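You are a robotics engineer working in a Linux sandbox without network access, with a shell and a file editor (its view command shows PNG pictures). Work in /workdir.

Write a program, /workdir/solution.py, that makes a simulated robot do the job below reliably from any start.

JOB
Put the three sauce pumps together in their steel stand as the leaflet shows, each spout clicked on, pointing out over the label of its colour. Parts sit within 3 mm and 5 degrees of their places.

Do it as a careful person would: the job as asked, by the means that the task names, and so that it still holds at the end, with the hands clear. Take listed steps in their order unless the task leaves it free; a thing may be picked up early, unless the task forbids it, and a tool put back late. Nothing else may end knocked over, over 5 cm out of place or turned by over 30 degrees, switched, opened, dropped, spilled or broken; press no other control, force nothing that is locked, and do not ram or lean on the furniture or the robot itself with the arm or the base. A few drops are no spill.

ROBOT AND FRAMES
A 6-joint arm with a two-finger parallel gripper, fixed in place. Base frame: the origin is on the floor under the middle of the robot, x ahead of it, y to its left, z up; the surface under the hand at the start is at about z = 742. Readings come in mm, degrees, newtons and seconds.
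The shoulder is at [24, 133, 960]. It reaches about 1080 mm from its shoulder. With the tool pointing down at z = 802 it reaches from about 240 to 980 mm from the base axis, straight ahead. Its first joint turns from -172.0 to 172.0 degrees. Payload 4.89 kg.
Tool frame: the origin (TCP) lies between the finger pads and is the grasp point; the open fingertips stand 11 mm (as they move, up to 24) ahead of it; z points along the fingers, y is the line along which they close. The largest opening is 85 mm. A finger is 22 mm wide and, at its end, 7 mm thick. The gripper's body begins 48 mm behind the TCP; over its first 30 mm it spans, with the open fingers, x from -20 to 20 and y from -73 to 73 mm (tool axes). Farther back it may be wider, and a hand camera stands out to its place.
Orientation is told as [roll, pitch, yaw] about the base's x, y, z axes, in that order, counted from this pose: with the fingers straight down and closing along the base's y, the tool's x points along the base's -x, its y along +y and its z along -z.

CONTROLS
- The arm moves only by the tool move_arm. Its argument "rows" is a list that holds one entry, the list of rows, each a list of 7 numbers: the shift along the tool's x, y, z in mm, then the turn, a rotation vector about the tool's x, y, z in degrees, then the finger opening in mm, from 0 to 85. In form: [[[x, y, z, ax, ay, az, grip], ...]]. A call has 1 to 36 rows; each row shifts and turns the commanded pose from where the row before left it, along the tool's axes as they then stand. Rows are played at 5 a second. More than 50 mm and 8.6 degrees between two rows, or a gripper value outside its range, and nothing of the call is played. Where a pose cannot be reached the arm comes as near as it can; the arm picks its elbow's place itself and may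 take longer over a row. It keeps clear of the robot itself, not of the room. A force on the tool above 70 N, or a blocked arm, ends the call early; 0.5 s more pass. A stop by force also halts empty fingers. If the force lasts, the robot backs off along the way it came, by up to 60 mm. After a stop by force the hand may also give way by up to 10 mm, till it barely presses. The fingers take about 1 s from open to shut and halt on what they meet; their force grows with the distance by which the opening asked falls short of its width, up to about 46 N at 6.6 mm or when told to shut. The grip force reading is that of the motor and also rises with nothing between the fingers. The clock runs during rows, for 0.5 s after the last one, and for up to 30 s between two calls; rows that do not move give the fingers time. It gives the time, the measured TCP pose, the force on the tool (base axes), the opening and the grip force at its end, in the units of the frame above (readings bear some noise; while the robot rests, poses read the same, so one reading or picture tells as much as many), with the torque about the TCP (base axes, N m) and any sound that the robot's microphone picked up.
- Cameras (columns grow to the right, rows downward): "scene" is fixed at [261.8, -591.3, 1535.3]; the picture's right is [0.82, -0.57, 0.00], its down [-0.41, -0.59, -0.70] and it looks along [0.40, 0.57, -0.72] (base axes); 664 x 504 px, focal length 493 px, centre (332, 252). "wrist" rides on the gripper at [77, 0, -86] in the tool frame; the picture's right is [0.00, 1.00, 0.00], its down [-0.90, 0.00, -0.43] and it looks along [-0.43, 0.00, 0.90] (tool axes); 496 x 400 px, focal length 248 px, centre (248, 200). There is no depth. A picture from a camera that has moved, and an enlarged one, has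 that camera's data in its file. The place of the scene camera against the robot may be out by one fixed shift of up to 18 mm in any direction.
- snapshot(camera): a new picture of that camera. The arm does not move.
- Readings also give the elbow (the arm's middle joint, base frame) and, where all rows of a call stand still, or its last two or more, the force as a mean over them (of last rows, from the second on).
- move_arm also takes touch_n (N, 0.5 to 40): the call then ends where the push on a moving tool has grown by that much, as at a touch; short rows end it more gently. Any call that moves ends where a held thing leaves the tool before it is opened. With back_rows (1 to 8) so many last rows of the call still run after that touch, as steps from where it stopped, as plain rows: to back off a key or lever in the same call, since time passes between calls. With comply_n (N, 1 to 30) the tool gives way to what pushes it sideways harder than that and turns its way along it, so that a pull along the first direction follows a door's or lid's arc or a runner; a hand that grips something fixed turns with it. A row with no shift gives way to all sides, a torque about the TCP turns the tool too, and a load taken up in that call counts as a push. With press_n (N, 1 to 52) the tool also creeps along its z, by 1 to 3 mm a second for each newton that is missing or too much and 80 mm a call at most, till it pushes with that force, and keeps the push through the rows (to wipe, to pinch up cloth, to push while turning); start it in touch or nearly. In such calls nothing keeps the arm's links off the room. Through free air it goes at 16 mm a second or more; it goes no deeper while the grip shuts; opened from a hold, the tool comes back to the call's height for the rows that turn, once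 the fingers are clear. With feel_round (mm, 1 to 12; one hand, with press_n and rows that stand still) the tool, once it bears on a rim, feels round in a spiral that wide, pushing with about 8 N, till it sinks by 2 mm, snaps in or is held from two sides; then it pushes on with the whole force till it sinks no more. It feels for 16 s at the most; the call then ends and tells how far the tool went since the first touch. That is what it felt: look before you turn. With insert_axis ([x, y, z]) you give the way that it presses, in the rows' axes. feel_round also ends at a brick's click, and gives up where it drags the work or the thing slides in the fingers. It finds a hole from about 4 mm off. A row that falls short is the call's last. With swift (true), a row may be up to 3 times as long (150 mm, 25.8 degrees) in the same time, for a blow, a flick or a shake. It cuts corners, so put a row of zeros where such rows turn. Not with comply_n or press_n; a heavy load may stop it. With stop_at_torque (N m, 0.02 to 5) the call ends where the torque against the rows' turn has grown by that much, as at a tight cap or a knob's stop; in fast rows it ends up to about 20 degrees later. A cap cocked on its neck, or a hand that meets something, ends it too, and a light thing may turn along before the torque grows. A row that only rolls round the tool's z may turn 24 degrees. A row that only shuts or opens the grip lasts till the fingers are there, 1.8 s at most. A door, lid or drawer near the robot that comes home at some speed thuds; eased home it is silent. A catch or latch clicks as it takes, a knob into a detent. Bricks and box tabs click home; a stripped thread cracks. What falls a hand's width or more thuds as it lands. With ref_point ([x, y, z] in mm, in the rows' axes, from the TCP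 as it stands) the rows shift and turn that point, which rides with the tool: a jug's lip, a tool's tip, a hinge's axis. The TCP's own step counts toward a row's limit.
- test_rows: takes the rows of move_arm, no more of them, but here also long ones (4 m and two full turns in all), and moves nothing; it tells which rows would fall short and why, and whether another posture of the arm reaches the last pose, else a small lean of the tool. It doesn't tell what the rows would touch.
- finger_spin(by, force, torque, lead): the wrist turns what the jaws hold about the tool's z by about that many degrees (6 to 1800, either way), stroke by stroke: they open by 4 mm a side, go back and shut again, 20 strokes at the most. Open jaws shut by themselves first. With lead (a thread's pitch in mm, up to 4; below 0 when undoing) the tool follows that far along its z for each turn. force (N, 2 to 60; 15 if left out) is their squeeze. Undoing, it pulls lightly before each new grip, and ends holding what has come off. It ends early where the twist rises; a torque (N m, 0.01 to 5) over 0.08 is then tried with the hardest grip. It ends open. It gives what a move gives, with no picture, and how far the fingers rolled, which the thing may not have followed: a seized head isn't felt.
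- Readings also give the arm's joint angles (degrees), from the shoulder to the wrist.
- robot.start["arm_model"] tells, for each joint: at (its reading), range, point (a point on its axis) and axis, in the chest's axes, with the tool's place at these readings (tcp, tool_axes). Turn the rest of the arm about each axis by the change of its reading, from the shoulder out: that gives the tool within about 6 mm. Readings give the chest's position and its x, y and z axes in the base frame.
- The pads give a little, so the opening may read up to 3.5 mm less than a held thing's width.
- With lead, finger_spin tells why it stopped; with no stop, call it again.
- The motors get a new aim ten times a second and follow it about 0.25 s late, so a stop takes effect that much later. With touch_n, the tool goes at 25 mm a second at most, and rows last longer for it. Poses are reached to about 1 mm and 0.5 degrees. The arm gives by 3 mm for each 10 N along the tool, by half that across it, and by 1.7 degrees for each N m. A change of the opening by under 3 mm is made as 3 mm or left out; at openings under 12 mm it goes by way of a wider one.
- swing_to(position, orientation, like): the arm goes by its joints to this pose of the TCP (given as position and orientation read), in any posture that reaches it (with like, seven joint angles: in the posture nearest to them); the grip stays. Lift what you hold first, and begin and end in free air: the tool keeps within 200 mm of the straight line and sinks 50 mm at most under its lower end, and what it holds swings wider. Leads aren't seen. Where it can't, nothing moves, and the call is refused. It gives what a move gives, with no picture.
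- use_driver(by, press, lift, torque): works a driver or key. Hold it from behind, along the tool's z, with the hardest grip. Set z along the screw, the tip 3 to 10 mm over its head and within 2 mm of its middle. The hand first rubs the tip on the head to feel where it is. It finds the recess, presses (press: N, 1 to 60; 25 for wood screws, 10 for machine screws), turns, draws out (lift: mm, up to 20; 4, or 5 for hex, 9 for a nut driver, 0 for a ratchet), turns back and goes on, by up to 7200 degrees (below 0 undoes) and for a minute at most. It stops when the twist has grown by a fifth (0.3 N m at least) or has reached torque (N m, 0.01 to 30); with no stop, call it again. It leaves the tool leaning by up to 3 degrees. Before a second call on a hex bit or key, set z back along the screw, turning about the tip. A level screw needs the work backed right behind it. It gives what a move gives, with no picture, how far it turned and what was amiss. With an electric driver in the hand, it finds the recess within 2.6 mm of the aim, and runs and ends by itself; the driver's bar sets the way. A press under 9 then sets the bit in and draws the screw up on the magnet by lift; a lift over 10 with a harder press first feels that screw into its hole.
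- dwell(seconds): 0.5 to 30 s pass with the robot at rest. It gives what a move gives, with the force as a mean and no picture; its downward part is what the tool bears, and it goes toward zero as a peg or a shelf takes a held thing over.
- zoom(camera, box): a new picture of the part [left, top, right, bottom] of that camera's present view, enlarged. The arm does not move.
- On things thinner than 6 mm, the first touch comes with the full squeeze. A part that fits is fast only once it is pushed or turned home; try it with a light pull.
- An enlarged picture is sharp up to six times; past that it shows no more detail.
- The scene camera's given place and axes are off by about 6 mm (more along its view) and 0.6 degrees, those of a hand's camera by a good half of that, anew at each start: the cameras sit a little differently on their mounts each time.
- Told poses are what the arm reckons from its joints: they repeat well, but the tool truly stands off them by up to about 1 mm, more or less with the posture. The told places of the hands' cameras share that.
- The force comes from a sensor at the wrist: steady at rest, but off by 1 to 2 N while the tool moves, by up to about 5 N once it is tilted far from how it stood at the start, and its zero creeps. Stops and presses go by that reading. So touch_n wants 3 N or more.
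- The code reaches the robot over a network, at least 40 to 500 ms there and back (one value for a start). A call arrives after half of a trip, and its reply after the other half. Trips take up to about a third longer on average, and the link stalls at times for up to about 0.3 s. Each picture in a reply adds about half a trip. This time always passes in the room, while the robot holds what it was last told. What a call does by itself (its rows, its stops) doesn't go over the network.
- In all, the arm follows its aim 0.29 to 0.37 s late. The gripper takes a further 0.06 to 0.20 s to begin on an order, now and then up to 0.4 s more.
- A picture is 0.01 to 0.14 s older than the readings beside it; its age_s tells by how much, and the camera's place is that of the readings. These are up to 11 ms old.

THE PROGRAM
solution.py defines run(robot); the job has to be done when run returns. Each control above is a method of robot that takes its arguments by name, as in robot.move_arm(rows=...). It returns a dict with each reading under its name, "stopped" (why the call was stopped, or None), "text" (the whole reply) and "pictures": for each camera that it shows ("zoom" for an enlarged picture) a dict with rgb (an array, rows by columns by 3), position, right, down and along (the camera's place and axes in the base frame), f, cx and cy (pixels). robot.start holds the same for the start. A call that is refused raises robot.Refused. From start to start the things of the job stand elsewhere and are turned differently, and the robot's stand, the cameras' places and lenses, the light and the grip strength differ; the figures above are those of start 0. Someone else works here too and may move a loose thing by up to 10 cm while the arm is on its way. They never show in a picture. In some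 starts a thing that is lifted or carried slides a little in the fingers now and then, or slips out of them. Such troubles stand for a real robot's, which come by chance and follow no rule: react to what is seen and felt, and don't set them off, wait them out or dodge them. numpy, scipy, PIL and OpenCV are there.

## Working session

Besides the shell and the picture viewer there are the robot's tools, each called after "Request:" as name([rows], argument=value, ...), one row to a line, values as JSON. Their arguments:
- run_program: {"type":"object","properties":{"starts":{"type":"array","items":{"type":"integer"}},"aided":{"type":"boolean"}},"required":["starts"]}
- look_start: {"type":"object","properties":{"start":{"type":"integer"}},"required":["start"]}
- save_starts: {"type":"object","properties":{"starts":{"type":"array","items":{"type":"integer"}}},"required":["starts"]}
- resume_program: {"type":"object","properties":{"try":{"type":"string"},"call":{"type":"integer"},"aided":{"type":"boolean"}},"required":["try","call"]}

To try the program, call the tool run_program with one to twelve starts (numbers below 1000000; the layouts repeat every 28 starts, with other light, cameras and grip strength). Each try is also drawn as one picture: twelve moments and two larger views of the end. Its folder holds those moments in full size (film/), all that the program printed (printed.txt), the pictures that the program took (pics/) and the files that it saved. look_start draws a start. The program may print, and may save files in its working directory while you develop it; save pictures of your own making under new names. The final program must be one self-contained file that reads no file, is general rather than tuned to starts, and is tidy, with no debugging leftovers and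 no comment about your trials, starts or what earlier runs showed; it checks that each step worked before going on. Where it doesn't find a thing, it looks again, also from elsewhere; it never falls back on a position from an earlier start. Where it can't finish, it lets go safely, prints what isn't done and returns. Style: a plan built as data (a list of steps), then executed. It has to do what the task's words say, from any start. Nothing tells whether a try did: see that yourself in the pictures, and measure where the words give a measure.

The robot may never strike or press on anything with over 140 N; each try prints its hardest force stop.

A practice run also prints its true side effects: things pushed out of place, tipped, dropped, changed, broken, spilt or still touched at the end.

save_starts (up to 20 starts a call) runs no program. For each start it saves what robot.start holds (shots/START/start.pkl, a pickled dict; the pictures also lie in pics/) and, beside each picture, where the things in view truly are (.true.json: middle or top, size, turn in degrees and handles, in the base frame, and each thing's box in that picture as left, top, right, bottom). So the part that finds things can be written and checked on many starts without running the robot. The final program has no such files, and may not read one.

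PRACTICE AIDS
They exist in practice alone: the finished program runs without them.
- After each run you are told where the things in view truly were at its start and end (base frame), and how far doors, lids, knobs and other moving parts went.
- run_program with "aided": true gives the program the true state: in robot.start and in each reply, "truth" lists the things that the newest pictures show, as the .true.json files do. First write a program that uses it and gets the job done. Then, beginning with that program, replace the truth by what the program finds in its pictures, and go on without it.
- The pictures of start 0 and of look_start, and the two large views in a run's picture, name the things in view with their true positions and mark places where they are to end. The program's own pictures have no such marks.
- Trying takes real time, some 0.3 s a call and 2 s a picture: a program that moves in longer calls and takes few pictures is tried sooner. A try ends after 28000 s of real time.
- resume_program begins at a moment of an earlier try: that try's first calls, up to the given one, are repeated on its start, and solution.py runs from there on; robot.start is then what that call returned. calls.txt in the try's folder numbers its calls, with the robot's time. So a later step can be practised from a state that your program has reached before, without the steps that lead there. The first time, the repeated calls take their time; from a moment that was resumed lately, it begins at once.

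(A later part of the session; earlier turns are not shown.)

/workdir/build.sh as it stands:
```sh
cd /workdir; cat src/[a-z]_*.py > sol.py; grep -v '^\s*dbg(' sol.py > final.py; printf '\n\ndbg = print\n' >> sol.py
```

```bash
cd /workdir; cat src/e_bench.py
```

```text
# ---------------------------------------------------------------- the bench

TABLE = Shape([box(-1500, 1500, -1500, 1500, -50, 0, shows=False)], mesh=3000), pose(z=TABLE_Z)
CLUTTER = Shape([box(-420, 370, -560, 550, 0, 115, shows=False)], mesh=50)
FAINT, LIKELY, SURE, CERTAIN = 0.2, 0.33, 0.4, 0.55
PERCHES = (3, 14, 30, 50, 100)
DRAINED = {BARREL: -31, PLUNGER: 31}


def level(T):
    """The pose on the table under T, turned as T is."""
    return pose(*T[:2, 3], TABLE_Z, yaw=heading(T[:, 0]))


def apart(A, B, kind):
    """How far two poses of a thing differ, in mm and degrees, up to its symmetry."""
    D = inv(A) @ B
    spin = abs(wrap(heading(D[:, 0]), kind.period)) if kind.period else 0.0
    return norm(apply(D, kind.shape.centre) - kind.shape.centre), max(tilt(D), spin)


def best_first(things, merit=lambda thing: thing.score):
    return sorted(things, key=merit, reverse=True)


class Bench:
    """What stands where, and the looking that keeps it up to date."""

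    def __init__(self, arm):
        self.arm, self.mat, self.fixed, self.labels = arm, None, [], []
        self.stand, self.drainer, self.bars = Thing(STAND), Thing(DRAINER), Thing(BARS)
        self.loose = [Thing(kind, colour=colour if kind is SPOUT else "") for kind in STACK for colour in HUES]
        self.stacks = [[] for _ in BAYS]
        self.overview, self.sweeps = [], itertools.cycle([(0, 400), (45, 350), (-60, 380)])

    @property
    def things(self):
        return [self.stand, self.drainer, *self.loose, *sum(self.stacks, [])]

    def bodies(self, *without):
        """Everything that is known to stand about, but for some things and the held part."""
        return self.fixed + [t.body for t in (*self.things, self.bars)
                             if not t.missing and t not in (*without, self.arm.held)]

    def occluders(self, thing):
        """What is sure to hide a thing where it stands in front of it."""
        return self.bodies(thing, *[t for t in self.things if t.lost or t.kind is DRAINER])

    def seat(self, kind, bay):
        """The pose that a part is to have in a bay."""
        T = self.stand.T @ pose(BAYS[bay])
        for below in STACK[:STACK.index(kind) + 1]:
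            T = T @ below.seat
        return T

    def seats(self, kind):
        """The seats that are ready for a part of this kind."""
        return [self.seat(kind, bay) for bay, stack in enumerate(self.stacks)
                if kind in STACK and len(stack) == STACK.index(kind)]

    def at_seat(self, kind, T):
        """Whether a pose is in one of those seats, or caught a little above it."""
        return any(apart(seat, T, kind)[0] < 25 and apply(inv(seat) @ T, kind.shape.centre)[2] > kind.shape.centre[2] - 4
                   for seat in self.seats(kind))

    def travel(self, goal):
        """Go to a tool pose by a clear way; tells whether there is one."""
        arm = self.arm
        load = (arm.held.kind.shape, arm.hold.H) if arm.held else None
        way = route(arm.T, goal, round(arm.opening), [TABLE, *self.bodies()], load)
        if way and not arm.move(*way):
            raise Trouble("the arm was stopped on its way")
        return bool(way)

    def view(self, point, distance, yaw=None, slants=(10, 25, 40, 55)):
        """A list with the wrist picture of a point, from the first place that the arm can get to."""
        yaw = heading(point) - 12 if yaw is None else yaw
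        for farther, aside, slant in itertools.product((0, 60, 120), (0, 30, -30), slants):
            T = looking_at(point, distance + farther, yaw + aside, slant)
            if room_for(T, round(self.arm.opening), self.bodies()) >= ROOMY - 1 and self.travel(T):
                return [self.arm.picture()]
        return []

    def views(self, point, distance):
        """Pictures from three sides in which a point shows well clear of the fingers."""
        return [picture for yaw in heading(point) + np.array([-12, 58, -82])
                for picture in self.view(point + apply(pose(yaw=yaw), [0.2 * distance, 0, 0]), distance, yaw,
                                         (30, 15, 42, 55))]

    def sweep(self):
        """Pictures of the whole bench, each time from other places."""
        shift, distance = next(self.sweeps)
        spots = [(-150, y) for y in (-300, -80, 140, 340)] + [(130, y) for y in (350, 140, -100, -330)]
        return [picture for x, y in spots
                for picture in self.view(apply(self.mat, [x + shift, y + shift, 0]), distance)]

    def find_room(self):
        """Find the mat, and with it the walls. All on the bench counts as an obstacle for now."""
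        arm, pictures = self.arm, [self.arm.scene()]
        for turn in (-30, 60, -30):
            self.mat = find_mat(pictures)
            if self.mat is not None:
                self.fixed = [(ROOM, self.mat), *[(LEAFLET.shape, self.mat @ pose(174, y)) for y in (-160, 100)],
                              (CLUTTER, self.mat)]
                return
            arm.move(pose(z=30, yaw=turn) @ arm.T, touch_n=10)
            pictures += [arm.scene(), arm.picture()]
        raise Trouble("the mat isn't to be seen")

    def find_stand(self):
        """Find the stand and read its labels; the wrist camera is calibrated on it."""
        self.stand.lost, self.overview = True, self.sweep()
        mat = find_mat(self.overview)
        self.mat = self.mat if mat is None else level(mat)
        self.put(self.bars, self.mat)
        self.fixed = [(ROOM, self.mat), (LEAFLET.shape, find_leaflet(self.overview, self.mat)), (CLUTTER, self.mat)]
        self.discover([STAND], self.overview, least=FAINT)
        if self.stand.lost:
            raise Trouble("the stand isn't to be seen")
        close = []
        for turn, slants in ((90, (38, 28)), (180, (12, 25)), (270, (38, 28)), (0, (12, 25))):
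            close += self.view(self.stand.centre, 290, heading(self.stand.T[:, 0]) + turn, slants)
        mount, T, score = calibrate(close, self.stand.T)
        dbg("   stand", round(self.stand.score, 2), round(score, 2), len(close), np.round(untwist(mount), 1))
        if len(close) < 2 or score < 0.58:
            raise Trouble("the stand isn't to be made out")
        self.arm.white = white_point(self.overview)
        self.overview += close
        for picture in self.overview:
            picture.T, picture.white = picture.told @ mount, self.arm.white
        labels = read_labels(self.overview, T)
        if not labels:
            raise Trouble("the labels can't be read")
        self.arm.mount, (self.stand.T, self.labels) = mount, labels

    def find_parts(self):
        """Find the loose parts; from then on the arm may come down among them."""
        for again in (False, True, True):
            if any(t.lost for t in self.things):
                pictures = self.sweep() if again else self.overview
                self.discover([DRAINER], pictures)
                self.discover(STACK, pictures)
                dbg("   parts", [(t.name, round(float(t.score), 2)) for t in self.things])
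        self.fixed = self.fixed[:2]

    def examine(self, thing, T, pictures, askew=False, fitter=fit):
        """A thing of this one's kind as it fits the pictures near the pose T."""
        others = self.occluders(thing)
        frame = pose(*apply(T, thing.kind.shape.centre * [1, 1, askew or tilt(T) > 45]))
        slack = [4, 4, 6, 8, 8, 8] if askew else [4, 4, 0.15, 0.5, 0.5, 6]
        T, score = fitter(thing.kind.shape, T, pictures, slack, others, frame,
                          reach=(4, 3, 2, 1.2, 0.8) if self.labels else (6, 4, 3))
        return Thing(thing.kind, T, score, painted(thing.kind, T, pictures, others), askew=askew)

    def vacant(self, kind, T, askew=False):
        """Whether such a thing can be there, on this bench and in no other thing's place."""
        centre = apply(T, kind.shape.centre)
        there = apply(inv(self.mat), centre)[:2]
        things = [t for t in self.things if not t.lost and kind is not STAND] + [self.bars] * (not askew)
        return ((there > BENCH_LOW) & (there < BENCH_HIGH)).all() and all(
            shape.gap(apply(inv(at), [centre]))[0] > 4 for shape, at in self.fixed[:2] + [t.body for t in things])

    def credible(self, kind, T, askew):
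        """Whether a pose is on a vacant place and, if it is askew, borne by some other thing."""
        bearers = [t.body for t in (*self.things, self.bars) if not t.lost]
        return (self.vacant(kind, T, askew) and clearance([(kind.shape, T)], [TABLE, *self.fixed[:2]], 0) > -10
                and (not askew or clearance([(kind.shape, raised(T, -6))], bearers, 6) < 6))

    def area(self, near, reach):
        """The middle and the half sizes of the table round a point, or of the whole bench."""
        if near is None:
            return self.mat @ pose(*(BENCH_LOW + BENCH_HIGH) / 2), (BENCH_HIGH - BENCH_LOW) / 2
        return pose(*near[:2], TABLE_Z), (reach, reach)

    def guesses(self, kind, rest, pictures, near, reach, height=None, earlier=()):
        """Likely poses of a thing that rests so on the table; or, askew, so much above it."""
        area, size = self.area(near, reach)
        cell = 4.0 if kind is STAND else 2.0 if height is None else 3.0
        spots = itertools.islice(spot(kind, rest, pictures, raised(area, height or 0), size, cell, earlier), 150)
        for T in itertools.islice((T for T in spots if self.credible(kind, T, height is not None)
                                   and painted(kind, T, pictures) is not None), 6):
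            yield T
            if rest.period == 360 and kind is not SPOUT and height is None:
                yield nudged(T, pose(*apply(T, kind.shape.centre)), [0, 0, 0, 0, 0, 180])

    def flat_fits(self, thing, rests, pictures, near, reach, earlier=()):
        """Fits of a thing in the drainer or on the table; those that lie on their side get a second look."""
        kind = thing.kind
        starts = [T for rest in rests for before in ([(), earlier] if earlier else [()])
                  for T in self.guesses(kind, rest, pictures, near, reach, earlier=before)]
        if kind in DRAINED and not self.drainer.lost:
            holes = [self.drainer.T @ pose(DRAINED[kind], y, 4) for y in (-62, 0, 62)]
            starts += [T for T in holes if self.vacant(kind, T)]
        found = [self.examine(thing, T, pictures) for T in starts]
        lying = best_first(t for t in found if abs(tilt(t.T) - 90) < 45 and t.score > FAINT / 2)
        return found + [self.examine(thing, t.T, pictures, fitter=best_fit) for t in lying[:4]]

    def discover(self, kinds, pictures, near=None, least=LIKELY):
        """Look in pictures for lost things of these kinds that rest as usual, near a point or anywhere."""
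        lost = [t for t in self.things if t.lost and t.kind in kinds]
        found = [new for kind, thing in {t.kind: t for t in lost}.items()
                 for new in self.flat_fits(thing, [r for r in kind.rests if r.usual], pictures, near, 140)]
        for new in best_first(found):
            like = [t for t in lost if t.lost and t.kind is new.kind and t.colour == new.colour]
            if like and new.score > least and self.vacant(new.kind, new.T):
                thing = min(like, key=lambda t: 1e3 if t.T is None else norm(t.centre - new.centre))
                self.put(thing, new.T)
                thing.score, thing.askew = new.score, False

    def sightings(self, thing, pictures, near, reach):
        """Fits of a thing that may lie anyhow, also on top of others or leaning on them; the best first."""
        def sift(fits):
            kept = [t for t in fits if t.colour == thing.colour and t.score > FAINT / 2
                    and (near is None or abs(t.centre - near)[:2].max() < reach + 30)
                    and (self.credible(kind, t.T, t.askew) or self.at_seat(kind, t.T))]
            for t in kept:
                t.score *= min(1, sum(p.share(*t.body, self.occluders(thing)) for p in pictures))
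            return kept

        kind, rests = thing.kind, [rest for rest in thing.kind.rests if not rest.tips]
        found = sift(self.flat_fits(thing, rests, pictures, near, reach, self.overview))
        if kind in STACK and not any(thing.merit(t) > CERTAIN for t in found):
            ways = [*itertools.product(rests, PERCHES), *itertools.product(leanings(kind), [0])]
            starts = [T for rest, height in ways
                      for T in self.guesses(kind, rest, pictures, near, reach, height, self.overview)]
            found += sift(self.examine(thing, T, pictures, True) for T in starts + self.seats(kind))
            found += sift(self.examine(thing, t.T, pictures, True, best_fit) for t in best_first(found)[:3])
        return best_first(found, thing.merit)

    def search(self, thing, pictures, near=None):
        """Look in pictures for a lost thing that may lie anyhow; the likeliest places are checked from close by."""
        checked, found = [], []
        for guess in self.sightings(thing, pictures, near, 220):
            if len(checked) == 3 or any(thing.merit(t) > SURE + 0.1 for t in found):
                break
            if guess.score > FAINT and all(norm(guess.centre - c) > 50 for c in checked):
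                checked.append(guess.centre)
                close = self.views(guess.centre, 130 + 1.5 * thing.kind.shape.radius)
                found += self.sightings(thing, close, guess.centre, 40)[:1] if close else []
                dbg("SEARCH", thing.name, np.round(guess.centre), round(guess.score, 2), *[(np.round(new.centre), round(tilt(new.T)), round(float(new.score), 2), new.askew) for new in found[-1:]])
        for new in best_first(found, thing.merit)[:1]:
            if thing.merit(new) > LIKELY:
                self.put(thing, new.T)
                thing.askew = new.askew
                thing.sighted.append(new.T)

    def put(self, thing, T):
        """Note a thing's new pose; what is in the stand goes along with it."""
        if thing is self.stand and self.labels:
            T = min(T, T @ pose(yaw=180), key=lambda A: -A[:, 0] @ thing.T[:, 0])
            for part in sum(self.stacks, []):
                part.T = T @ inv(thing.T) @ part.T
        thing.T, thing.lost, thing.missing = T, False, False

    def refresh(self, picture, *without):
        """Check the things that a picture shows well; gives those that are gone from it."""
        gone = []
        for thing in [self.stand, self.drainer, *self.loose]:
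            if thing.lost or thing in without or norm(thing.centre - picture.T[:3, 3]) > 380:
                continue
            if picture.share(*thing.body, self.occluders(thing)) > 0.7:
                new = self.examine(thing, thing.T, [picture], thing.askew)
                if new.score < FAINT:
                    new = self.examine(thing, thing.T, [picture], thing.askew, best_fit)
                if new.score < FAINT:
                    dbg("GONE", thing.name, round(new.score, 2))
                    thing.lost = True
                    gone.append(thing)
                elif new.score > SURE and (thing is not self.stand or apart(thing.T, new.T, STAND)[0] > 2):
                    self.put(thing, new.T)
        return gone

    def find_near(self, thing, pictures=()):
        """Look for a lost thing round its last place: in the pictures at hand, then from three sides."""
        near = np.r_[thing.centre[:2], TABLE_Z + 30]
        if pictures:
            self.discover([thing.kind], pictures, near, SURE)
        if thing.lost:
            pictures = self.views(near, 340)
            if pictures:
                self.search(thing, pictures, near)

    def find(self, thing):
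        """Look for a lost thing round its last place, and then all over the bench."""
        if thing.T is not None:
            self.find_near(thing)
        for _ in range(2):
            if thing.lost:
                self.search(thing, self.sweep())
        if thing.lost:
            thing.missing = thing in self.loose
            raise Trouble(f"a {thing.name} isn't to be seen")
```

```bash
cd /workdir; cat src/f_grips.py src/h_plan.py
```

```text
# ---------------------------------------------------------------- choosing grips

STAND_OFF, LIFT, HOVER = 70.0, 35.0, 22.0
REGRIP = 500.0


@dataclass(eq=False)
class Hold:
    """How a part lies in the fingers: H is its pose in the tool's frame."""
    H: np.ndarray
    grip: Grip
    cost: float

    @property
    def open(self):
        return round(self.grip.width + 14)


@dataclass(eq=False)
class Place:
    """Where a part lies or is to be put, the thing that bears it, how deep it goes in, and whether it tips there."""
    T: np.ndarray
    support: Thing = None
    entry: float = 0.0
    cost: float = 0.0
    tips: bool = False


@lru_cache(maxsize=None)
def holds(kind):
    """The ways of holding a part, up to its symmetry."""
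    found = []
    for grip in kind.grips:
        tip = fingertip(grip.width)
        for turn, lean in itertools.product(grip.turns, grip.leans):
            tool = grip.at @ pose(yaw=turn) @ pose(pitch=-lean) @ DOWN @ pose(z=grip.depth - tip)
            tool = raised(tool, max(0, grip.floor - apply(tool, [[11, 0, tip], [-11, 0, tip]])[:, 2].min()))
            hold = Hold(inv(tool), grip, grip.cost + grip.seats * abs(lean) * (0.6 if lean > 0 else 0.9))
            if clearance([(hand_shape(hold.open), tool)], [(kind.walls or kind.shape, pose())]) > 0.5:
                found.append(hold)
    return found


def alike(kind, T):
    """The poses in which a part lies just as at T."""
    return [T @ pose(yaw=yaw) for yaw in range(0, 360, int(kind.period) or 15)]


def turned_like(kind, T, model):
    """The pose in which a part lies just as at T, turned as nearly as can be like model."""
    spin = heading((inv(T) @ model)[:, 0])
    return T @ pose(yaw=spin - (wrap(spin, kind.period) if kind.period else 0))


def strain(tool):
    """How awkward a tool pose is for the arm."""
    arm = posture(tool)
    if arm is None or abs(arm.roll) > 162:
        return np.inf
    return 0.08 * abs(arm.roll) + max(0, arm.span - 785) + 0.3 * tilt(tool @ DOWN) + 100 * abs(tool[2, 1])


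def access(tool, opening, rise, obstacles, beneath):
    """The cost of taking the hand to a tool pose, and from there back or up by rise."""
    poses = [tool, tool @ pose(z=-STAND_OFF), tool @ pose(z=-STAND_OFF / 2), raised(tool, rise)]
    cost, room = max(map(strain, poses)), ROOMY
    if cost == np.inf or clearance([(hand_shape(opening), tool)], beneath) < 1:
        return np.inf
    for T in poses:
        room = min(room, room_for(T, opening, obstacles))
        if room < 2:
            return np.inf
    return cost + 0.25 * (ROOMY - room) ** 2


def cheapest(options, rough, exact):
    """The least exact cost and its option, trying the options in the order of a lower bound."""
    best, choice = np.inf, None
    for bound, option in sorted(((rough(o), o) for o in options), key=lambda pair: pair[0]):
        if bound >= best - 3:
            break
        cost = exact(option)
        if cost < best:
            best, choice = cost, option
    return best, choice


class Transfer:
    """The ways of taking a part from where it lies to a goal, if need be without some of its neighbours."""

    def __init__(self, bench, part, goal, without=()):
        self.bench, self.part, self.kind, self.goal = bench, part, part.kind, goal
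        seated = norm((part.T - goal.T)[:2, 3]) < 10
        self.here = Place(part.T, goal.support, goal.entry) if seated else Place(part.T)
        self.amid = [*without, bench.bars] if clearance([part.body], [bench.bars.body]) < -3 else [*without]

    def cost(self, place, hold, T):
        """The cost of having the hand on the part while that has the pose T at a place."""
        beneath = [TABLE] + ([place.support.body] if place.support else [])
        obstacles = self.bench.bodies(self.part, place.support, *self.amid * (place is self.here))
        return access(T @ inv(hold.H), hold.open, max(LIFT, place.entry + HOVER), obstacles, beneath)

    def at(self, place, hold):
        """The least cost of having the hand on the part at a place, and the part's pose then."""
        return cheapest(alike(self.kind, place.T), lambda T: strain(T @ inv(hold.H)),
                        lambda T: self.cost(place, hold, T))

    def direct(self):
        """The cost and the hold of the best single move to the goal."""
        def rough(hold):
            return hold.cost + sum(min(strain(T @ inv(hold.H)) for T in alike(self.kind, place.T))
                                   for place in (self.here, self.goal))

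        def exact(hold):
            taking = self.at(self.here, hold)[0]
            return taking if taking == np.inf else hold.cost + taking + self.at(self.goal, hold)[0]

        return cheapest([hold for hold in holds(self.kind) if hold.grip.seats], rough, exact)

    def stopovers(self):
        """For each of a few free spots on the table, the ways in which the part can be set down there."""
        points = apply(self.bench.mat, list(itertools.product(range(-330, 121, 30), range(-350, 421, 35), [8])))
        room = np.min([shape.gap(apply(inv(T), points)) for shape, T in self.bench.bodies(self.part)], axis=0)
        reach = norm((points - SHOULDER)[:, :2], axis=1)
        rank = 4 * np.minimum(room, 150) - 2 * np.maximum(abs(reach - 560) - 120, 0)
        rank -= 0.2 * norm(points - self.part.centre, axis=1)
        spots = []
        for k in np.argsort(-rank):
            if room[k] > self.kind.shape.radius + 10 and all(norm(points[k] - p) > 80 for p in spots):
                spots.append(points[k])
        return [[Place(raised(self.kind.resting(rest, yaw, x, y), TABLE_Z), cost=REGRIP + rest.cost, tips=rest.tips)
                 for rest in self.kind.rests if rest.cost < np.inf for yaw in range(0, int(rest.period) or 1, 30)]
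                for x, y, _ in spots[:4]]

    def first_move(self):
        """The hold and the place of the next move: to the goal, or to where the part can be regripped."""
        hold = self.direct()[1]
        if hold:
            return hold, self.goal
        options = holds(self.kind)
        gripping = np.array([hold.cost for hold in options])
        taking = gripping + [self.at(self.here, hold)[0] for hold in options]
        seating = np.array([self.at(self.goal, hold)[0] if hold.grip.seats else np.inf for hold in options])
        for stops in self.stopovers() if taking.min() < np.inf else ():
            there = np.array([[np.inf if stop.tips and hold.grip.seats else self.at(stop, hold)[0]
                               for hold in options] for stop in stops])
            onward, tips = seating, [stop.tips for stop in stops]
            for _ in range(3):
                from_stop = np.where(tips, REGRIP, (there + gripping + onward).min(1)) + [stop.cost for stop in stops]
                onward = np.minimum(seating, (there + from_stop[:, None]).min(0))
            total = taking + there + from_stop[:, None]
            if total.min() < np.inf:
                s, h = np.unravel_index(np.argmin(total), total.shape)
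                return options[h], stops[s]
        return None, None

    def taking(self, T):
        """The least cost of gripping the part, if it lay at T."""
        return cheapest(holds(self.kind), lambda h: h.cost, lambda h: h.cost + self.at(Place(T), h)[0])[0]


# ---------------------------------------------------------------- dragging

KERB = Shape([Solid(165, 390, 15, -50, 50)], spacing=500, mesh=500)


def top_of(part, point):
    """The part's highest point within 60 mm above a point."""
    plumb = point + np.arange(60, 0, -0.5)[:, None] * UP
    return plumb[np.argmax(part.kind.shape.gap(apply(inv(part.T), plumb)) < 0.2)]


def pressing_holds(part):
    """Ways of dragging a low part under the shut fingertips: the opening, the tool's pose, and no sense of turning."""
    top = top_of(part, apply(part.T, part.kind.shape.solids[0].corners.mean(0)))
    for yaw, lean in itertools.product(ALL_ROUND, (0, *both_ways(15, 30, 45))):
        tool = pose(*top, yaw=yaw) @ pose(pitch=-lean) @ DOWN @ pose(-11 * np.sign(lean), 0, -fingertip(0))
        if clearance([(hand_shape(0), raised(tool, 5))], [part.body]) > 2:
            yield 0, tool, 0


def turning_holds(part):
    """Ways of dragging a fallen pot: the opening, the tool's pose, and the sense in which that turns it.

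    One fingertip presses on its top near a corner; the other reaches down beside it and pushes it round.
    """
    shape, ahead = part.kind.shape, heading(part.T[:, np.argmin(abs(part.T[2, :3]))])
    for side, sense, lean in itertools.product((0, 90, 180, 270), SIDES, (0, *both_ways(18, 34))):
        frame = pose(*part.centre, yaw=ahead + side)
        depth, width, _ = apply(inv(frame) @ part.T, shape.corners).max(0)
        top = top_of(part, apply(frame, [depth - 19, sense * (22 - width), 0]))
        opening = round(1.5 * width - 10)
        slope = sense * np.degrees(np.arcsin(17 / opening))
        fingertip_corner = pose(11 * np.sign(lean), -sense * opening / 2, fingertip(opening))
        for skew in range(12, 50, 4):
            tool = (pose(*top, yaw=ahead + side - sense * skew) @ pose(roll=-slope) @ pose(pitch=-lean) @ DOWN
                    @ inv(fingertip_corner))
            if clearance([(hand_shape(opening), raised(tool, 5))], [part.body]) > 3:
                yield opening, tool, sense
                break


def plan_drag(bench, part):
    """The drag that does most to make a part grippable, or None.

    Gives the opening, the tool's poses on the way, and the pose that the part is to have then.
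    """
    transfer, shape, bodies = Transfer(bench, part, Place(part.T)), part.kind.shape, bench.bodies(part)
    fallen_pot = part.kind is POT and tilt(part.T) > 45
    if not fallen_pot and part.kind not in (LID, SPOUT):
        return None
    fences = [(body, min(room - 1.5, 3)) for body in [*bodies, (KERB, bench.mat)]
              if (room := clearance([part.body], [body])) > -6 or body[0] is not KERB]

    def way_to_go(T):
        centre = apply(T, shape.centre)
        return (abs(wrap(heading(T[:, 2]) - heading(SHOULDER - centre))) + 0.2 * abs(norm(centre - SHOULDER) - 600)
                - 0.5 * clearance([(shape, T)], bodies, 60))

    @lru_cache(maxsize=None)
    def way(x, y, turn):
        """The motions that shift the part by x, y and then turn it, or None where something is in the way."""
        if turn:
            before = way(x, y, turn - np.sign(turn) * 15)
            motions = [pose(*part.centre + [x, y, 0], yaw=turn) @ pose(*-part.centre)]
        else:
            before, motions = [], [pose(*shift) for shift in np.linspace(0, [x, y], int(np.hypot(x, y) / 20) + 2)[1:]]
        clear = before is not None and all(clearance([(shape, M @ part.T)], [body], 4) > least
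                                           for M in motions for body, least in fences)
        return before + motions if clear else None

    def cost(move):
        T = way(*move)[-1] @ part.T
        left, effort = way_to_go(T), 0.1 * np.hypot(*move[:2]) + 0.2 * abs(move[2])
        return effort + min(transfer.taking(T), REGRIP + 3 * left if left < way_to_go(part.T) - 10 else np.inf)

    shifts, turns = (0, *both_ways(20, 45, 80, 125)), range(-120, 121, 30) if fallen_pot else [0]
    costs = {move: cost(move) for move in itertools.product(shifts, shifts, turns) if way(*move)}
    starts = sorted((h for h in (turning_holds if fallen_pot else pressing_holds)(part)
                     if access(h[1], h[0], LIFT, bodies, [TABLE]) < np.inf), key=lambda h: strain(h[1]))
    for move in sorted((m for m in costs if costs[m] < np.inf), key=costs.get):
        for opening, tool, sense in starts:
            poses = [tool] + [M @ tool for M in way(*move)]
            if (sense * move[2] >= 0 and max(map(strain, poses)) < np.inf
                    and access(poses[-1], opening, LIFT, bodies, [TABLE]) < np.inf
                    and all(room_for(T, opening, bodies) > 2 for T in poses)):
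                return opening, poses, way(*move)[-1] @ part.T
    return None


# ---------------------------------------------------------------- the plan

@dataclass
class Step:
    """What is to be done, and the action that does it and checks it.

    Stages are taken in their order; the order within a stage is free.
    """
    stage: str
    what: str
    action: Callable
    arguments: tuple = ()


def make_plan(worker):
    bench, bays = worker.bench, range(len(BAYS))
    return [Step("room", "find the bench", bench.find_room),
            Step("stand", "find the stand and read its labels", bench.find_stand),
            Step("parts", "find the parts", bench.find_parts),
            *(Step(kind.name, f"fit the {kind.name} of pump {bay + 1}", worker.fit_part, (kind, bay))
              for kind in STACK for bay in bays),
            *(Step("check", f"look over pump {bay + 1}", worker.fit_part, (SPOUT, bay)) for bay in bays)]


def carry_out(step, worker):
    """Try a step a few times, each time from an empty hand; tells whether it got done."""
    for _ in range(3):
        try:
            step.action(*step.arguments)
            return True
        except Trouble as trouble:
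            print(f"Trouble ({step.what}): {trouble}.")
            worker.recover()
    return False


def execute(plan, worker):
    """Work through a plan, coming back once to what failed in a stage; gives the steps left undone."""
    left = list(plan)
    for _, stage in itertools.groupby(plan, key=lambda step: step.stage):
        steps = list(stage)
        for step in steps * 2:
            if step in left and carry_out(step, worker):
                left.remove(step)
        if any(step in left for step in steps):
            break
    return left


def run(robot):
    worker = Worker(robot)
    left = execute(make_plan(worker), worker)
    left += execute([Step("end", "take the hand away", worker.withdraw)], worker)
    print("Not done: " + "; ".join(step.what for step in left) + "." if left else "All three pumps are together.")
```

```bash
cd /workdir; cat src/g_work.py
```

```text
# ---------------------------------------------------------------- handling parts

JIGGLES = ((0, -1, 8), (1, 0, -8), (0, 1, 15), (-1, 0, -15), (0, -1.5, 22), (0, 1.5, -22))


class Worker:
    """Takes parts to their places, and sees that they sit there."""

    def __init__(self, robot):
        self.arm = Arm(robot)
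        self.bench = Bench(self.arm)
        self.chosen = {}

    def place_of(self, kind, bay):
        bench = self.bench
        return Place(bench.seat(kind, bay), [bench.stand, *bench.stacks[bay]][STACK.index(kind)], kind.entry)

    def choose(self, kind, bay):
        """The part that was begun with for this bay, else the one that is easiest to take there."""
        bench = self.bench
        if (kind, bay) not in self.chosen:
            parts = [t for t in bench.loose if t.kind is kind and t.colour in ("", bench.labels[bay])
                     and t not in self.chosen.values()]
            goal = self.place_of(kind, bay)
            self.chosen[kind, bay] = min(parts, key=lambda t: (t.lost, t.lost or Transfer(bench, t, goal).direct()[0]))
        if self.chosen[kind, bay].lost:
            bench.find(self.chosen[kind, bay])
        return self.chosen[kind, bay]

    def approach(self, part, goal):
        """Bring the open hand over a part that is seen to be there; gives the hold and the next place."""
        arm, bench = self.arm, self.bench
        for attempt in range(5):
            transfer = Transfer(bench, part, goal())
            hold, place = transfer.first_move()
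            if hold is None:
                raise Stuck(f"there is no way to grip the {part.name}")
            part.T = before = transfer.at(transfer.here, hold)[1]
            arm.grip = hold.open
            if not bench.travel(part.T @ inv(hold.H) @ pose(z=-STAND_OFF)):
                raise Trouble(f"there is no way to the {part.name}")
            picture = arm.picture()
            gone = bench.refresh(picture, part)
            new = bench.examine(part, part.T, [picture], part.askew, best_fit)
            dbg("   look", part.name, round(new.score, 2), np.round(untwist(inv(part.T) @ new.T), 1))
            if new.score > LIKELY and new.colour not in (None, part.colour):
                for spout in bench.loose:
                    spout.lost |= spout.colour in (new.colour, part.colour)
            elif new.score > LIKELY:
                part.T = turned_like(part.kind, new.T, before)
            else:
                dbg("MOVED", part.name, round(new.score, 2))
                part.lost = True
                gone.append(part)
            for thing in gone:
                bench.find_near(thing, [] if attempt else [picture])
            if part.lost:
                bench.find(part)
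            elif not gone and max(apart(before, part.T, part.kind)) < 6:
                if transfer.cost(transfer.here, hold, part.T) < np.inf:
                    return hold, place
        raise Trouble(f"the {part.name} doesn't stay where it is seen")

    def drag(self, part, opening, poses, goal):
        """Drag a part over the table under a fingertip, and find it again."""
        arm = self.arm
        arm.grip = opening
        if not self.bench.travel(poses[0] @ pose(z=-STAND_OFF)):
            raise Trouble(f"there is no way to the {part.name}")
        part.lost = True
        arm.move(raised(poses[0], 10), step=10, touch_n=6)
        arm.move(raised(poses[0], -6), step=3, touch_n=4)
        height = (arm.T - poses[0])[2, 3]
        if abs(height) < 5 and arm.move(*[raised(T, height - 5) for T in poses], step=10, touch_n=20):
            part.T = goal
        dbg("DRAGGED", round(height, 1), np.round(apply(goal, part.kind.shape.centre)), round(heading(goal[:, 2])), arm.force, arm.stopped)
        arm.move(raised(arm.T, 12), step=6)
        arm.move(arm.T @ pose(z=-STAND_OFF), step=15)
        self.bench.find(part)

    def free(self, part):
        """Make a part grippable: drag it to a better place, or else set aside a neighbour that is in the way."""
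        bench = self.bench
        dragging = plan_drag(bench, part)
        if dragging:
            return self.drag(part, *dragging)
        gaps = {t: clearance([t.body], [part.body], 200) for t in bench.loose if t is not part and not t.missing}
        near = sorted((t for t in gaps if gaps[t] < 200), key=gaps.get)
        for count, thing in enumerate(near, 1):
            if Transfer(bench, part, Place(part.T), near[:count]).taking(part.T) == np.inf:
                continue
            if thing.lost:
                return bench.find(thing)
            for places in Transfer(bench, thing, Place(thing.T)).stopovers()[:1]:
                with contextlib.suppress(Stuck):
                    dbg("ASIDE", thing.name)
                    return self.set_down(self.pick_up(thing, lambda: places[0]))
        part.lost = True
        raise Trouble(f"the {part.name} can't be got at")

    def grip(self, part, hold):
        """Put the fingers round a part, see that it is still there, and close them."""
        arm = self.arm
        tool = part.T @ inv(hold.H)
        arm.move(tool @ pose(z=-STAND_OFF + 5))
        if not arm.move(tool, step=10, touch_n=6):
            part.lost = True
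            raise Trouble(f"the fingers met something at the {part.name}")
        seen = self.bench.examine(part, part.T, [arm.picture()], part.askew)
        dbg("   round", round(seen.score, 2), np.round(untwist(inv(part.T) @ seen.T), 1), end="")
        if seen.score < FAINT or max(apart(part.T, seen.T, part.kind)) > 5:
            part.lost = True
            raise Trouble(f"the {part.name} isn't between the fingers")
        arm.tare = arm.force[2]
        arm.fingers(hold.grip.width - part.kind.squeeze)
        dbg("   grip", arm.opening, np.round(untwist(inv(tool) @ arm.T), 1), arm.force)
        if not -3.6 < arm.opening - hold.grip.width < 2.5:
            part.lost = True
            raise Trouble(f"the fingers didn't close on the {part.name}")
        arm.held, arm.hold, part.sighted = part, Hold(inv(arm.T) @ part.T, hold.grip, hold.cost), []

    def pick_up(self, part, goal):
        """Lift a part that is bound for the place goal(); gives the place where it is to go first."""
        hold, place = self.approach(part, goal)
        dbg("  ", part.name, np.round(part.centre), "lean", round(tilt(part.T @ inv(hold.H) @ DOWN)))
        self.grip(part, hold)
        if not self.arm.move(raised(self.arm.T, LIFT), step=8, touch_n=15):
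            raise Trouble(f"the {part.name} is caught")
        return place

    def release(self):
        arm = self.arm
        arm.held.T, arm.held.askew, arm.held = arm.in_hand, False, None
        arm.fingers(arm.hold.open)
        arm.move(arm.T @ pose(z=-STAND_OFF), step=15)

    def close_up(self, *points):
        return self.arm.picture(np.vstack([apply(self.arm.in_hand, self.arm.held.kind.shape.corners), *points]))

    def measure_hold(self, picture):
        """Find in a picture how the held part lies in the fingers."""
        arm, part = self.arm, self.arm.held
        pads = arm.T @ pose(z=fingertip(arm.opening) - arm.hold.grip.depth)
        T, score = best_fit(part.kind.shape, arm.in_hand, [picture], [3, 1, 3, 1, 3, 4], self.bench.bodies(), pads)
        dbg("SLID " + part.name if abs(change := untwist(inv(pads) @ T @ inv(arm.in_hand) @ pads)).max() > 2.8 else "   hand", round(score, 2), np.round(change, 1))
        if score < LIKELY:
            raise Trouble(f"the {part.name} isn't to be made out in the fingers")
        arm.hold.H = inv(arm.T) @ T

    def measure_seat(self, picture, bay):
        """Fit the stand and the part that is to bear the held one; gives the pose of its seat."""
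        arm, bench, kind = self.arm, self.bench, self.arm.held.kind
        support = self.place_of(kind, bay).support
        for thing in dict.fromkeys([bench.stand, support]):
            others = [(kind.shape, arm.in_hand), *bench.bodies(thing)]
            T, score = fit(thing.kind.shape, thing.T, [picture], [2, 2, 0.02, 0.01, 0.01, 0.3], others,
                           reach=(2.5, 1.8, 1.2, 0.7, 0.5))
            dbg("   support", thing.name, round(score, 2), np.round(untwist(inv(thing.T) @ T), 1)[[0, 1, 5]], end=";")
            if score > LIKELY:
                bench.put(thing, T)
            elif thing is bench.stand and score < FAINT and picture.share(*thing.body, others) > 0.15:
                thing.lost = True
                raise Trouble("the stand has been moved")
        T = self.place_of(kind, bay).T
        if support is not bench.stand:
            T[:2, 3] = (support.T @ kind.seat)[:2, 3]
        return turned_like(kind, T, arm.in_hand)

    def move_part(self, *poses, **options):
        return self.arm.move(*[T @ inv(self.arm.hold.H) for T in poses], **options)

    def carry(self, place):
        """Bring the held part over a place; gives the pose that it is to have there."""
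        arm = self.arm
        _, T = Transfer(self.bench, arm.held, place).at(place, arm.hold)
        if T is None or not self.bench.travel(raised(T, place.entry + HOVER) @ inv(arm.hold.H)):
            raise Trouble(f"there is no way to the place of the {arm.held.name}")
        arm.tare = arm.force[2]
        return T

    def lower(self, force, *poses):
        """Lower the held part through poses till it meets a force."""
        self.move_part(*poses, step=4, touch_n=force)
        self.arm.ease()

    def set_down(self, place):
        T = self.carry(place)
        self.measure_hold(self.close_up())
        self.move_part(raised(T, HOVER))
        self.lower(5, raised(T, -6))
        part = self.arm.held
        self.release()
        if place.tips:
            part.lost = True
            self.bench.find(part)

    def line_up(self, bay):
        """Bring the held part right over its seat; gives its pose there."""
        arm, kind = self.arm, self.arm.held.kind
        T = self.carry(self.place_of(kind, bay))
        for _ in range(4):
            picture = self.close_up(apply(T, mouth(45, 45, 0, kind.entry)))
            self.measure_hold(picture)
            T = self.measure_seat(picture, bay)
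            hover = raised(T, kind.entry + HOVER)
            off = max(apart(hover, arm.in_hand, kind))
            dbg(" off", round(off, 1))
            if off > 10:
                T = self.carry(self.place_of(kind, bay))
                continue
            self.move_part(hover)
            if off < 3:
                return T
        raise Trouble(f"the {arm.held.name} can't be lined up")

    def insert(self, bay):
        """Put the held part into its seat, as far as the grip can push it."""
        arm, kind = self.arm, self.arm.held.kind
        home = min(4.5, 0.36 * kind.entry)
        for _ in range(3):
            T = self.line_up(bay)
            self.lower(8, raised(T, -5))
            short = (arm.in_hand - T)[2, 3]
            dbg("   lower", round(short, 1), arm.force, np.round((arm.in_hand - T)[:2, 3], 1))
            if kind.push and short < kind.entry - 3:
                self.lower(30, raised(T, -9))
                dbg("   push", round((arm.in_hand - T)[2, 3], 1), arm.force, arm.heard)
                return
            for x, y, spin in JIGGLES:
                if short < home or short > kind.entry - 4:
                    break
                aside = T @ pose(x, y, yaw=spin * (kind.period == 0))
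                self.move_part(raised(aside, short + 2.5))
                self.lower(8, raised(aside, short - 6), raised(T @ pose(yaw=spin * (kind.period == 0)), -5))
                short = (arm.in_hand - T)[2, 3]
                dbg("JIGGLE", kind.name, round(short, 1))
            if short < home:
                return
            dbg("SHORT", kind.name, round(short, 1))
            arm.move(raised(arm.T, kind.entry + HOVER - short), step=10)
        self.bench.stand.lost = True
        raise Trouble(f"the {arm.held.name} doesn't go in")

    def centre(self, bay):
        """Shift and turn the held part within its seat's play till it is right at its place."""
        arm, kind = self.arm, self.arm.held.kind
        for _ in range(4):
            now = arm.in_hand
            place = turned_like(kind, self.place_of(kind, bay).T, now)
            shift, spin = (place - now)[:2, 3], heading((inv(now) @ place)[:, 0])
            dbg("   centre", np.round(shift, 1), round(spin, 1), np.round(arm.force, 1), end="")
            if norm(shift) < 0.6 and abs(spin) < 1 and arm.push < 4:
                break
            self.move_part(pose(*shift, GIVE * max(arm.push - 1, 0)) @ now @ pose(yaw=spin))
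        dbg()

    def put_in(self, part, bay):
        """Take a part to its seat, regripping it on the way if need be."""
        for _ in range(7):
            try:
                place = self.pick_up(part, lambda: self.place_of(part.kind, bay))
            except Stuck:
                self.free(part)
                continue
            if place.support:
                self.arm.heard = ""
                self.insert(bay)
                part.clicked = "snap" in self.arm.heard
                self.centre(bay)
                return self.release()
            dbg("STOPOVER", part.name, round(tilt(part.T)), round(tilt(place.T)))
            self.set_down(place)
        raise Trouble(f"the {part.name} can't be gripped so that it goes in")

    def true_up(self, part, bay):
        """Grip a seated part again and centre it."""
        self.grip(part, self.approach(part, lambda: self.place_of(part.kind, bay))[0])
        try:
            self.measure_hold(self.close_up())
            self.centre(bay)
        finally:
            if self.arm.held:
                self.release()

    def press(self, part, bay):
        """Push a part home with the shut fingertips."""
        arm = self.arm
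        top = apply(part.T, [0, 0, part.kind.shape.high[2]])
        home = apply(self.place_of(part.kind, bay).T, [0, 0, part.kind.shape.high[2]])
        tools = [pose(*top, yaw=yaw) @ DOWN @ pose(z=-fingertip(0)) for yaw in ALL_ROUND]
        _, tool = cheapest(tools, strain, lambda T: access(raised(T, home[2] - top[2]), 0, LIFT,
                                                           self.bench.bodies(part), [TABLE]))
        arm.fingers(0)
        if tool is None or not self.bench.travel(raised(tool, 25)):
            raise Trouble(f"there is no way to press the {part.name}")
        arm.heard, arm.tare = "", arm.force[2]
        arm.move(raised(tool, home[2] - top[2] - 15), step=4, touch_n=8)
        dbg("   touch", np.round(untwist(inv(tool) @ arm.T), 1), arm.force, arm.heard)
        arm.play([np.zeros(6)] * 8, press_n=part.kind.push)
        dbg("   press", np.round(untwist(inv(tool) @ arm.T), 1)[:3], arm.force, arm.heard)
        arm.ease()
        arm.move(raised(tool, home[2] - top[2] + 60), step=15)
        part.T, part.clicked = raised(part.T, home[2] - top[2]), part.clicked or "snap" in arm.heard

    def remedy(self, part, bay, leeway):
        """Look how a part sits; gives what has to be done about it, or None where it sits well."""
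        kind, place = part.kind, self.place_of(part.kind, bay).T
        if norm((part.T - place)[:2, 3]) > 10:
            return self.put_in
        pictures, part.T = [], turned_like(kind, part.T, place)
        if norm(self.arm.T[:3, 3] - apply(place, [0, 0, kind.shape.high[2]])) < 110:
            pictures.append(self.arm.picture(apply(place, kind.shape.corners)))
        for closely in (False, True)[not pictures:]:
            if closely:
                pictures += self.bench.view(part.centre, 200, slants=(45, 30))
            starts = [part.T] + [raised(place, z) for z in np.arange(0, kind.entry + 5, 5) if closely]
            slack, others = [2, 2, 3, 1, 1, 4], self.bench.bodies(part)
            T, _ = max((fit(kind.shape, T, pictures, slack, others) for T in starts), key=lambda f: f[1])
            T, score = best_fit(kind.shape, T, pictures, slack, others, T @ pose(z=kind.shape.centre[2]))
            T = turned_like(kind, T, place)
            x, y, z = apply(inv(place) @ T, kind.shape.centre) - kind.shape.centre
            seated = score > LIKELY and z < 2.5 and tilt(inv(place) @ T) < 2.5
            centred = np.hypot(x, y) < leeway and apart(place, T, kind)[1] < 1.6 * leeway
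            dbg("   sits" if seated and centred or not closely else "NOT SITTING", part.name, round(score, 2), np.round([x, y, z], 1), np.round(untwist(inv(place) @ T)[3:], 1))
            if seated and (centred or kind is SPOUT and not part.clicked):
                break
        if score <= LIKELY:
            part.lost = True
            raise Trouble(f"the {part.name} isn't to be seen in its place")
        part.T, part.askew = (T @ pose(z=-z), False) if seated else (T, True)
        if not seated:
            return self.press if kind.push and z < kind.entry - 3 else self.put_in
        if kind is SPOUT and not part.clicked:
            return self.press
        return None if centred else self.true_up

    def fit_part(self, kind, bay):
        """Put a part of this kind in its place in a bay, and go on till it is seen to sit well."""
        if self.bench.stand.lost:
            self.bench.find(self.bench.stand)
        part, leeway = self.choose(kind, bay), 1.8
        for _ in range(6):
            remedy = self.remedy(part, bay, leeway)
            if remedy is None:
                if part in self.bench.loose:
                    self.bench.loose.remove(part)
                    self.bench.stacks[bay].append(part)
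                return
            remedy(part, bay)
            leeway = min(leeway + 0.5 * (remedy == self.true_up), 2.8)
        raise Trouble(f"the {part.name} doesn't sit")

    def put_aside(self):
        """Set the held part down on a free spot, or else on whatever is under it."""
        arm = self.arm
        arm.held.T = arm.in_hand
        transfer = Transfer(self.bench, arm.held, Place(arm.in_hand))
        for places in transfer.stopovers():
            _, place = cheapest(places, lambda p: p.cost, lambda p: p.cost + transfer.at(p, arm.hold)[0])
            if place and self.bench.travel(raised(transfer.at(place, arm.hold)[1], 2 * HOVER) @ inv(arm.hold.H)):
                break
        self.lower(5, raised(arm.in_hand, TABLE_Z - 20 - apply(arm.in_hand, arm.held.kind.shape.corners)[:, 2].min()))
        part = arm.held
        self.release()
        part.lost = True

    def recover(self):
        """Get the hand empty and clear."""
        arm = self.arm
        for _ in range(3):
            try:
                if arm.held:
                    self.put_aside()
                elif room_for(arm.T, round(arm.opening), [TABLE, *self.bench.bodies()]) < ROOMY - 1:
                    if arm.opening > arm.grip + 1.5:
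                        arm.fingers(arm.opening + 12)
                    arm.move(arm.T @ pose(z=-STAND_OFF), step=15)
                return
            except Trouble as trouble:
                print(f"Trouble (free the hand): {trouble}.")

    def withdraw(self):
        """Take the hand up and away from the work."""
        if not any(self.bench.travel(overhead(self.arm.T, TABLE_Z + z, inward))
                   for z in (340, 300, 400) for inward in (60, 0)):
            raise Trouble("there is no way up")
```

```bash
cd /workdir; sh build.sh; ls tmp/state runs/041_start109 | head -40; rm -f tmp/state/*.pkl; cp runs/041_start109/state_179.pkl tmp/state/; cp drops.py solution.py; cat runs/041_start109/out.txt | tail -30; awk 'length>120' final.py
```

```text
runs/041_start109:
calls.txt
cases.pkl
film
film.png
log.pkl
out.txt
pics
printed.txt
solution.py
state_000.pkl
state_012.pkl
state_056.pkl
state_068.pkl
state_117.pkl
state_128.pkl
state_168.pkl
state_179.pkl
state_271.pkl

tmp/state:
overview
state_349.pkl
Trouble (fit the plunger of pump 1): slipped.
SEARCH plunger [ 684. -216.  801.] 0.42 (array([ 674., -211.,  802.]), 86, 0.22, True)
SEARCH plunger [ 689. -403.  793.] 0.41 (array([ 713., -388.,  800.]), 15, 0.35, True)
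SEARCH plunger [ 759. -578.  755.] 0.32 (array([ 749., -575.,  759.]), 89, 0.25, True)
SEARCH plunger [ 795. -555.  783.] 0.36 (array([ 773., -588.,  797.]), 19, 0.21, True)
SEARCH plunger [ 821. -322.  784.] 0.33 (array([ 829., -329.,  785.]), 159, 0.23, True)
SEARCH plunger [ 701. -321.  793.] 0.3 (array([ 698., -326.,  793.]), 161, 0.25, True)
SEARCH plunger [ 654. -213.  801.] 0.43 (array([ 647., -180.,  895.]), 13, 0.36, True)
SEARCH plunger [ 406. -310.  784.] 0.4 (array([ 366., -296.,  753.]), 86, 0.2, False)
SEARCH plunger [ 798. -547.  784.] 0.36 (array([ 782., -580.,  824.]), 3, 0.22, True)
Trouble (fit the plunger of pump 1): a plunger isn't to be seen.
SEARCH plunger [ 694. -406.  793.] 0.4 (array([ 692., -403.,  799.]), 18, 0.37, True)
SEARCH plunger [ 684. -216.  801.] 0.38 (array([ 673., -211.,  803.]), 85, 0.21, True)
SEARCH plunger [ 759. -578.  755.] 0.32 (array([ 749., -575.,  759.]), 89, 0.26, True)
SEARCH plunger [ 815. -335.  791.] 0.45 (array([ 828., -331.,  786.]), 163, 0.25, True)
SEARCH plunger [ 766. -438.  771.] 0.38 (array([ 780., -439.,  755.]), 86, 0.44, True)
SEARCH plunger [ 988. -237.  753.] 0.28 (array([ 958., -242.,  754.]), 86, 0.22, False)
CRASH 
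    place = self.pick_up(part, lambda: self.place_of(part.kind, bay))
  File "solution.py", line 65, in pick_up
    return opu(w,part,goal)
  File "/workdir/sol.py", line 1591, in pick_up
    hold, place = self.approach(part, goal)
                  ~~~~~~~~~~~~~^^^^^^^^^^^^
  File "/workdir/sol.py", line 1501, in approach
    transfer = Transfer(bench, part, goal())
  File "/workdir/sol.py", line 1312, in __init__
    self.amid = [*without, *[bench.bars] * (part.askew and clearance([part.body], [bench.bars.body]) < 5)]
                            ~~~~~~~~~~~~~^~~~~~~~~~~~~~~~~~~~~~~~~~~~~~~~~~~~~~~~~~~~~~~~~~~~~~~~~~~~~~~~
TypeError: can't multiply sequence by non-int of type 'numpy.bool'
        return any(apart(seat, T, kind)[0] < 25 and apply(inv(seat) @ T, kind.shape.centre)[2] > kind.shape.centre[2] - 4
```

Request:
resume_program(try="041_start109", call=529, aided=true)

```text
start 109: the program ran to its end; ended at 3089 s after 353 calls; force stops 0; side effects: none; picture: runs/042_start109/film.png
truly, at the start (base frame, mm): sauce pump stand middle [673.0, -89.0, 766.0], turned -92.0 degrees; sauce pot middle [713.0, 381.0, 786.0], turned -65.0 degrees; pump lid middle [418.0, -10.0, 753.0], turned -43.0 degrees; pump barrel middle [809.0, -34.0, 796.0], turned 60.0 degrees; pump plunger middle [700.0, -393.0, 798.0], turned -92.0 degrees; sauce pot middle [741.0, 104.0, 786.0], turned -94.0 degrees; pump lid middle [565.0, 165.0, 755.0], turned -83.0 degrees; pump barrel middle [501.0, -258.0, 794.0], turned 89.0 degrees; pump plunger middle [762.0, -396.0, 798.0], turned -92.0 degrees; sauce pot middle [890.0, 257.0, 786.0], turned -84.0 degrees; pump lid middle [565.0, 297.0, 755.0], turned 71.0 degrees; pump barrel middle [836.0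, -201.0, 796.0], turned 23.0 degrees; pump plunger middle [824.0, -398.0, 798.0], turned -92.0 degrees; red spout middle [525.0, -333.0, 754.0], turned 99.0 degrees; yellow spout middle [417.0, -311.0, 754.0], turned 102.0 degrees; brown spout middle [549.0, -80.0, 755.0], turned -14.0 degrees
truly, at the end (base frame, mm): sauce pump stand middle [673.0, -89.0, 766.0], turned -92.0 degrees; sauce pot middle [673.0, -89.0, 794.0], turned -92.0 degrees; pump lid middle [672.0, -88.0, 846.0], turned -92.0 degrees; pump barrel middle [437.0, 320.0, 755.0], turned -74.0 degrees; pump plunger middle [644.0, -171.0, 806.0], turned 13.0 degrees; sauce pot middle [670.0, -175.0, 794.0], turned 88.0 degrees; pump lid middle [677.0, -1.0, 846.0], turned -92.0 degrees; pump barrel middle [655.0, -1.0, 819.0], turned -53.0 degrees; sauce pot middle [676.0, -2.0, 794.0], turned -92.0 degrees; pump lid middle [669.0, -174.0, 846.0], turned -92.0 degrees; pump barrel middle [837.0, -201.0, 796.0], turned 28.0 degrees; pump plunger middle [656.0, -1.0, 867.0], turned 92.0 degrees; red spout middle [634.0, 0.0, 922.0], turned -94.0 degrees; yellow spout middle [417.0, -311.0, 754.0], turned 102.0 degrees; brown spout middle [549.0, -80.0, 755.0], turned -14.0 degrees; sauce pump leaflet middle [988.0, -75.0, 873.0], turned -88.0 degrees
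DEAD fit the plunger of pump 2 144
DEAD fit the plunger of pump 3 292 4 drops
```

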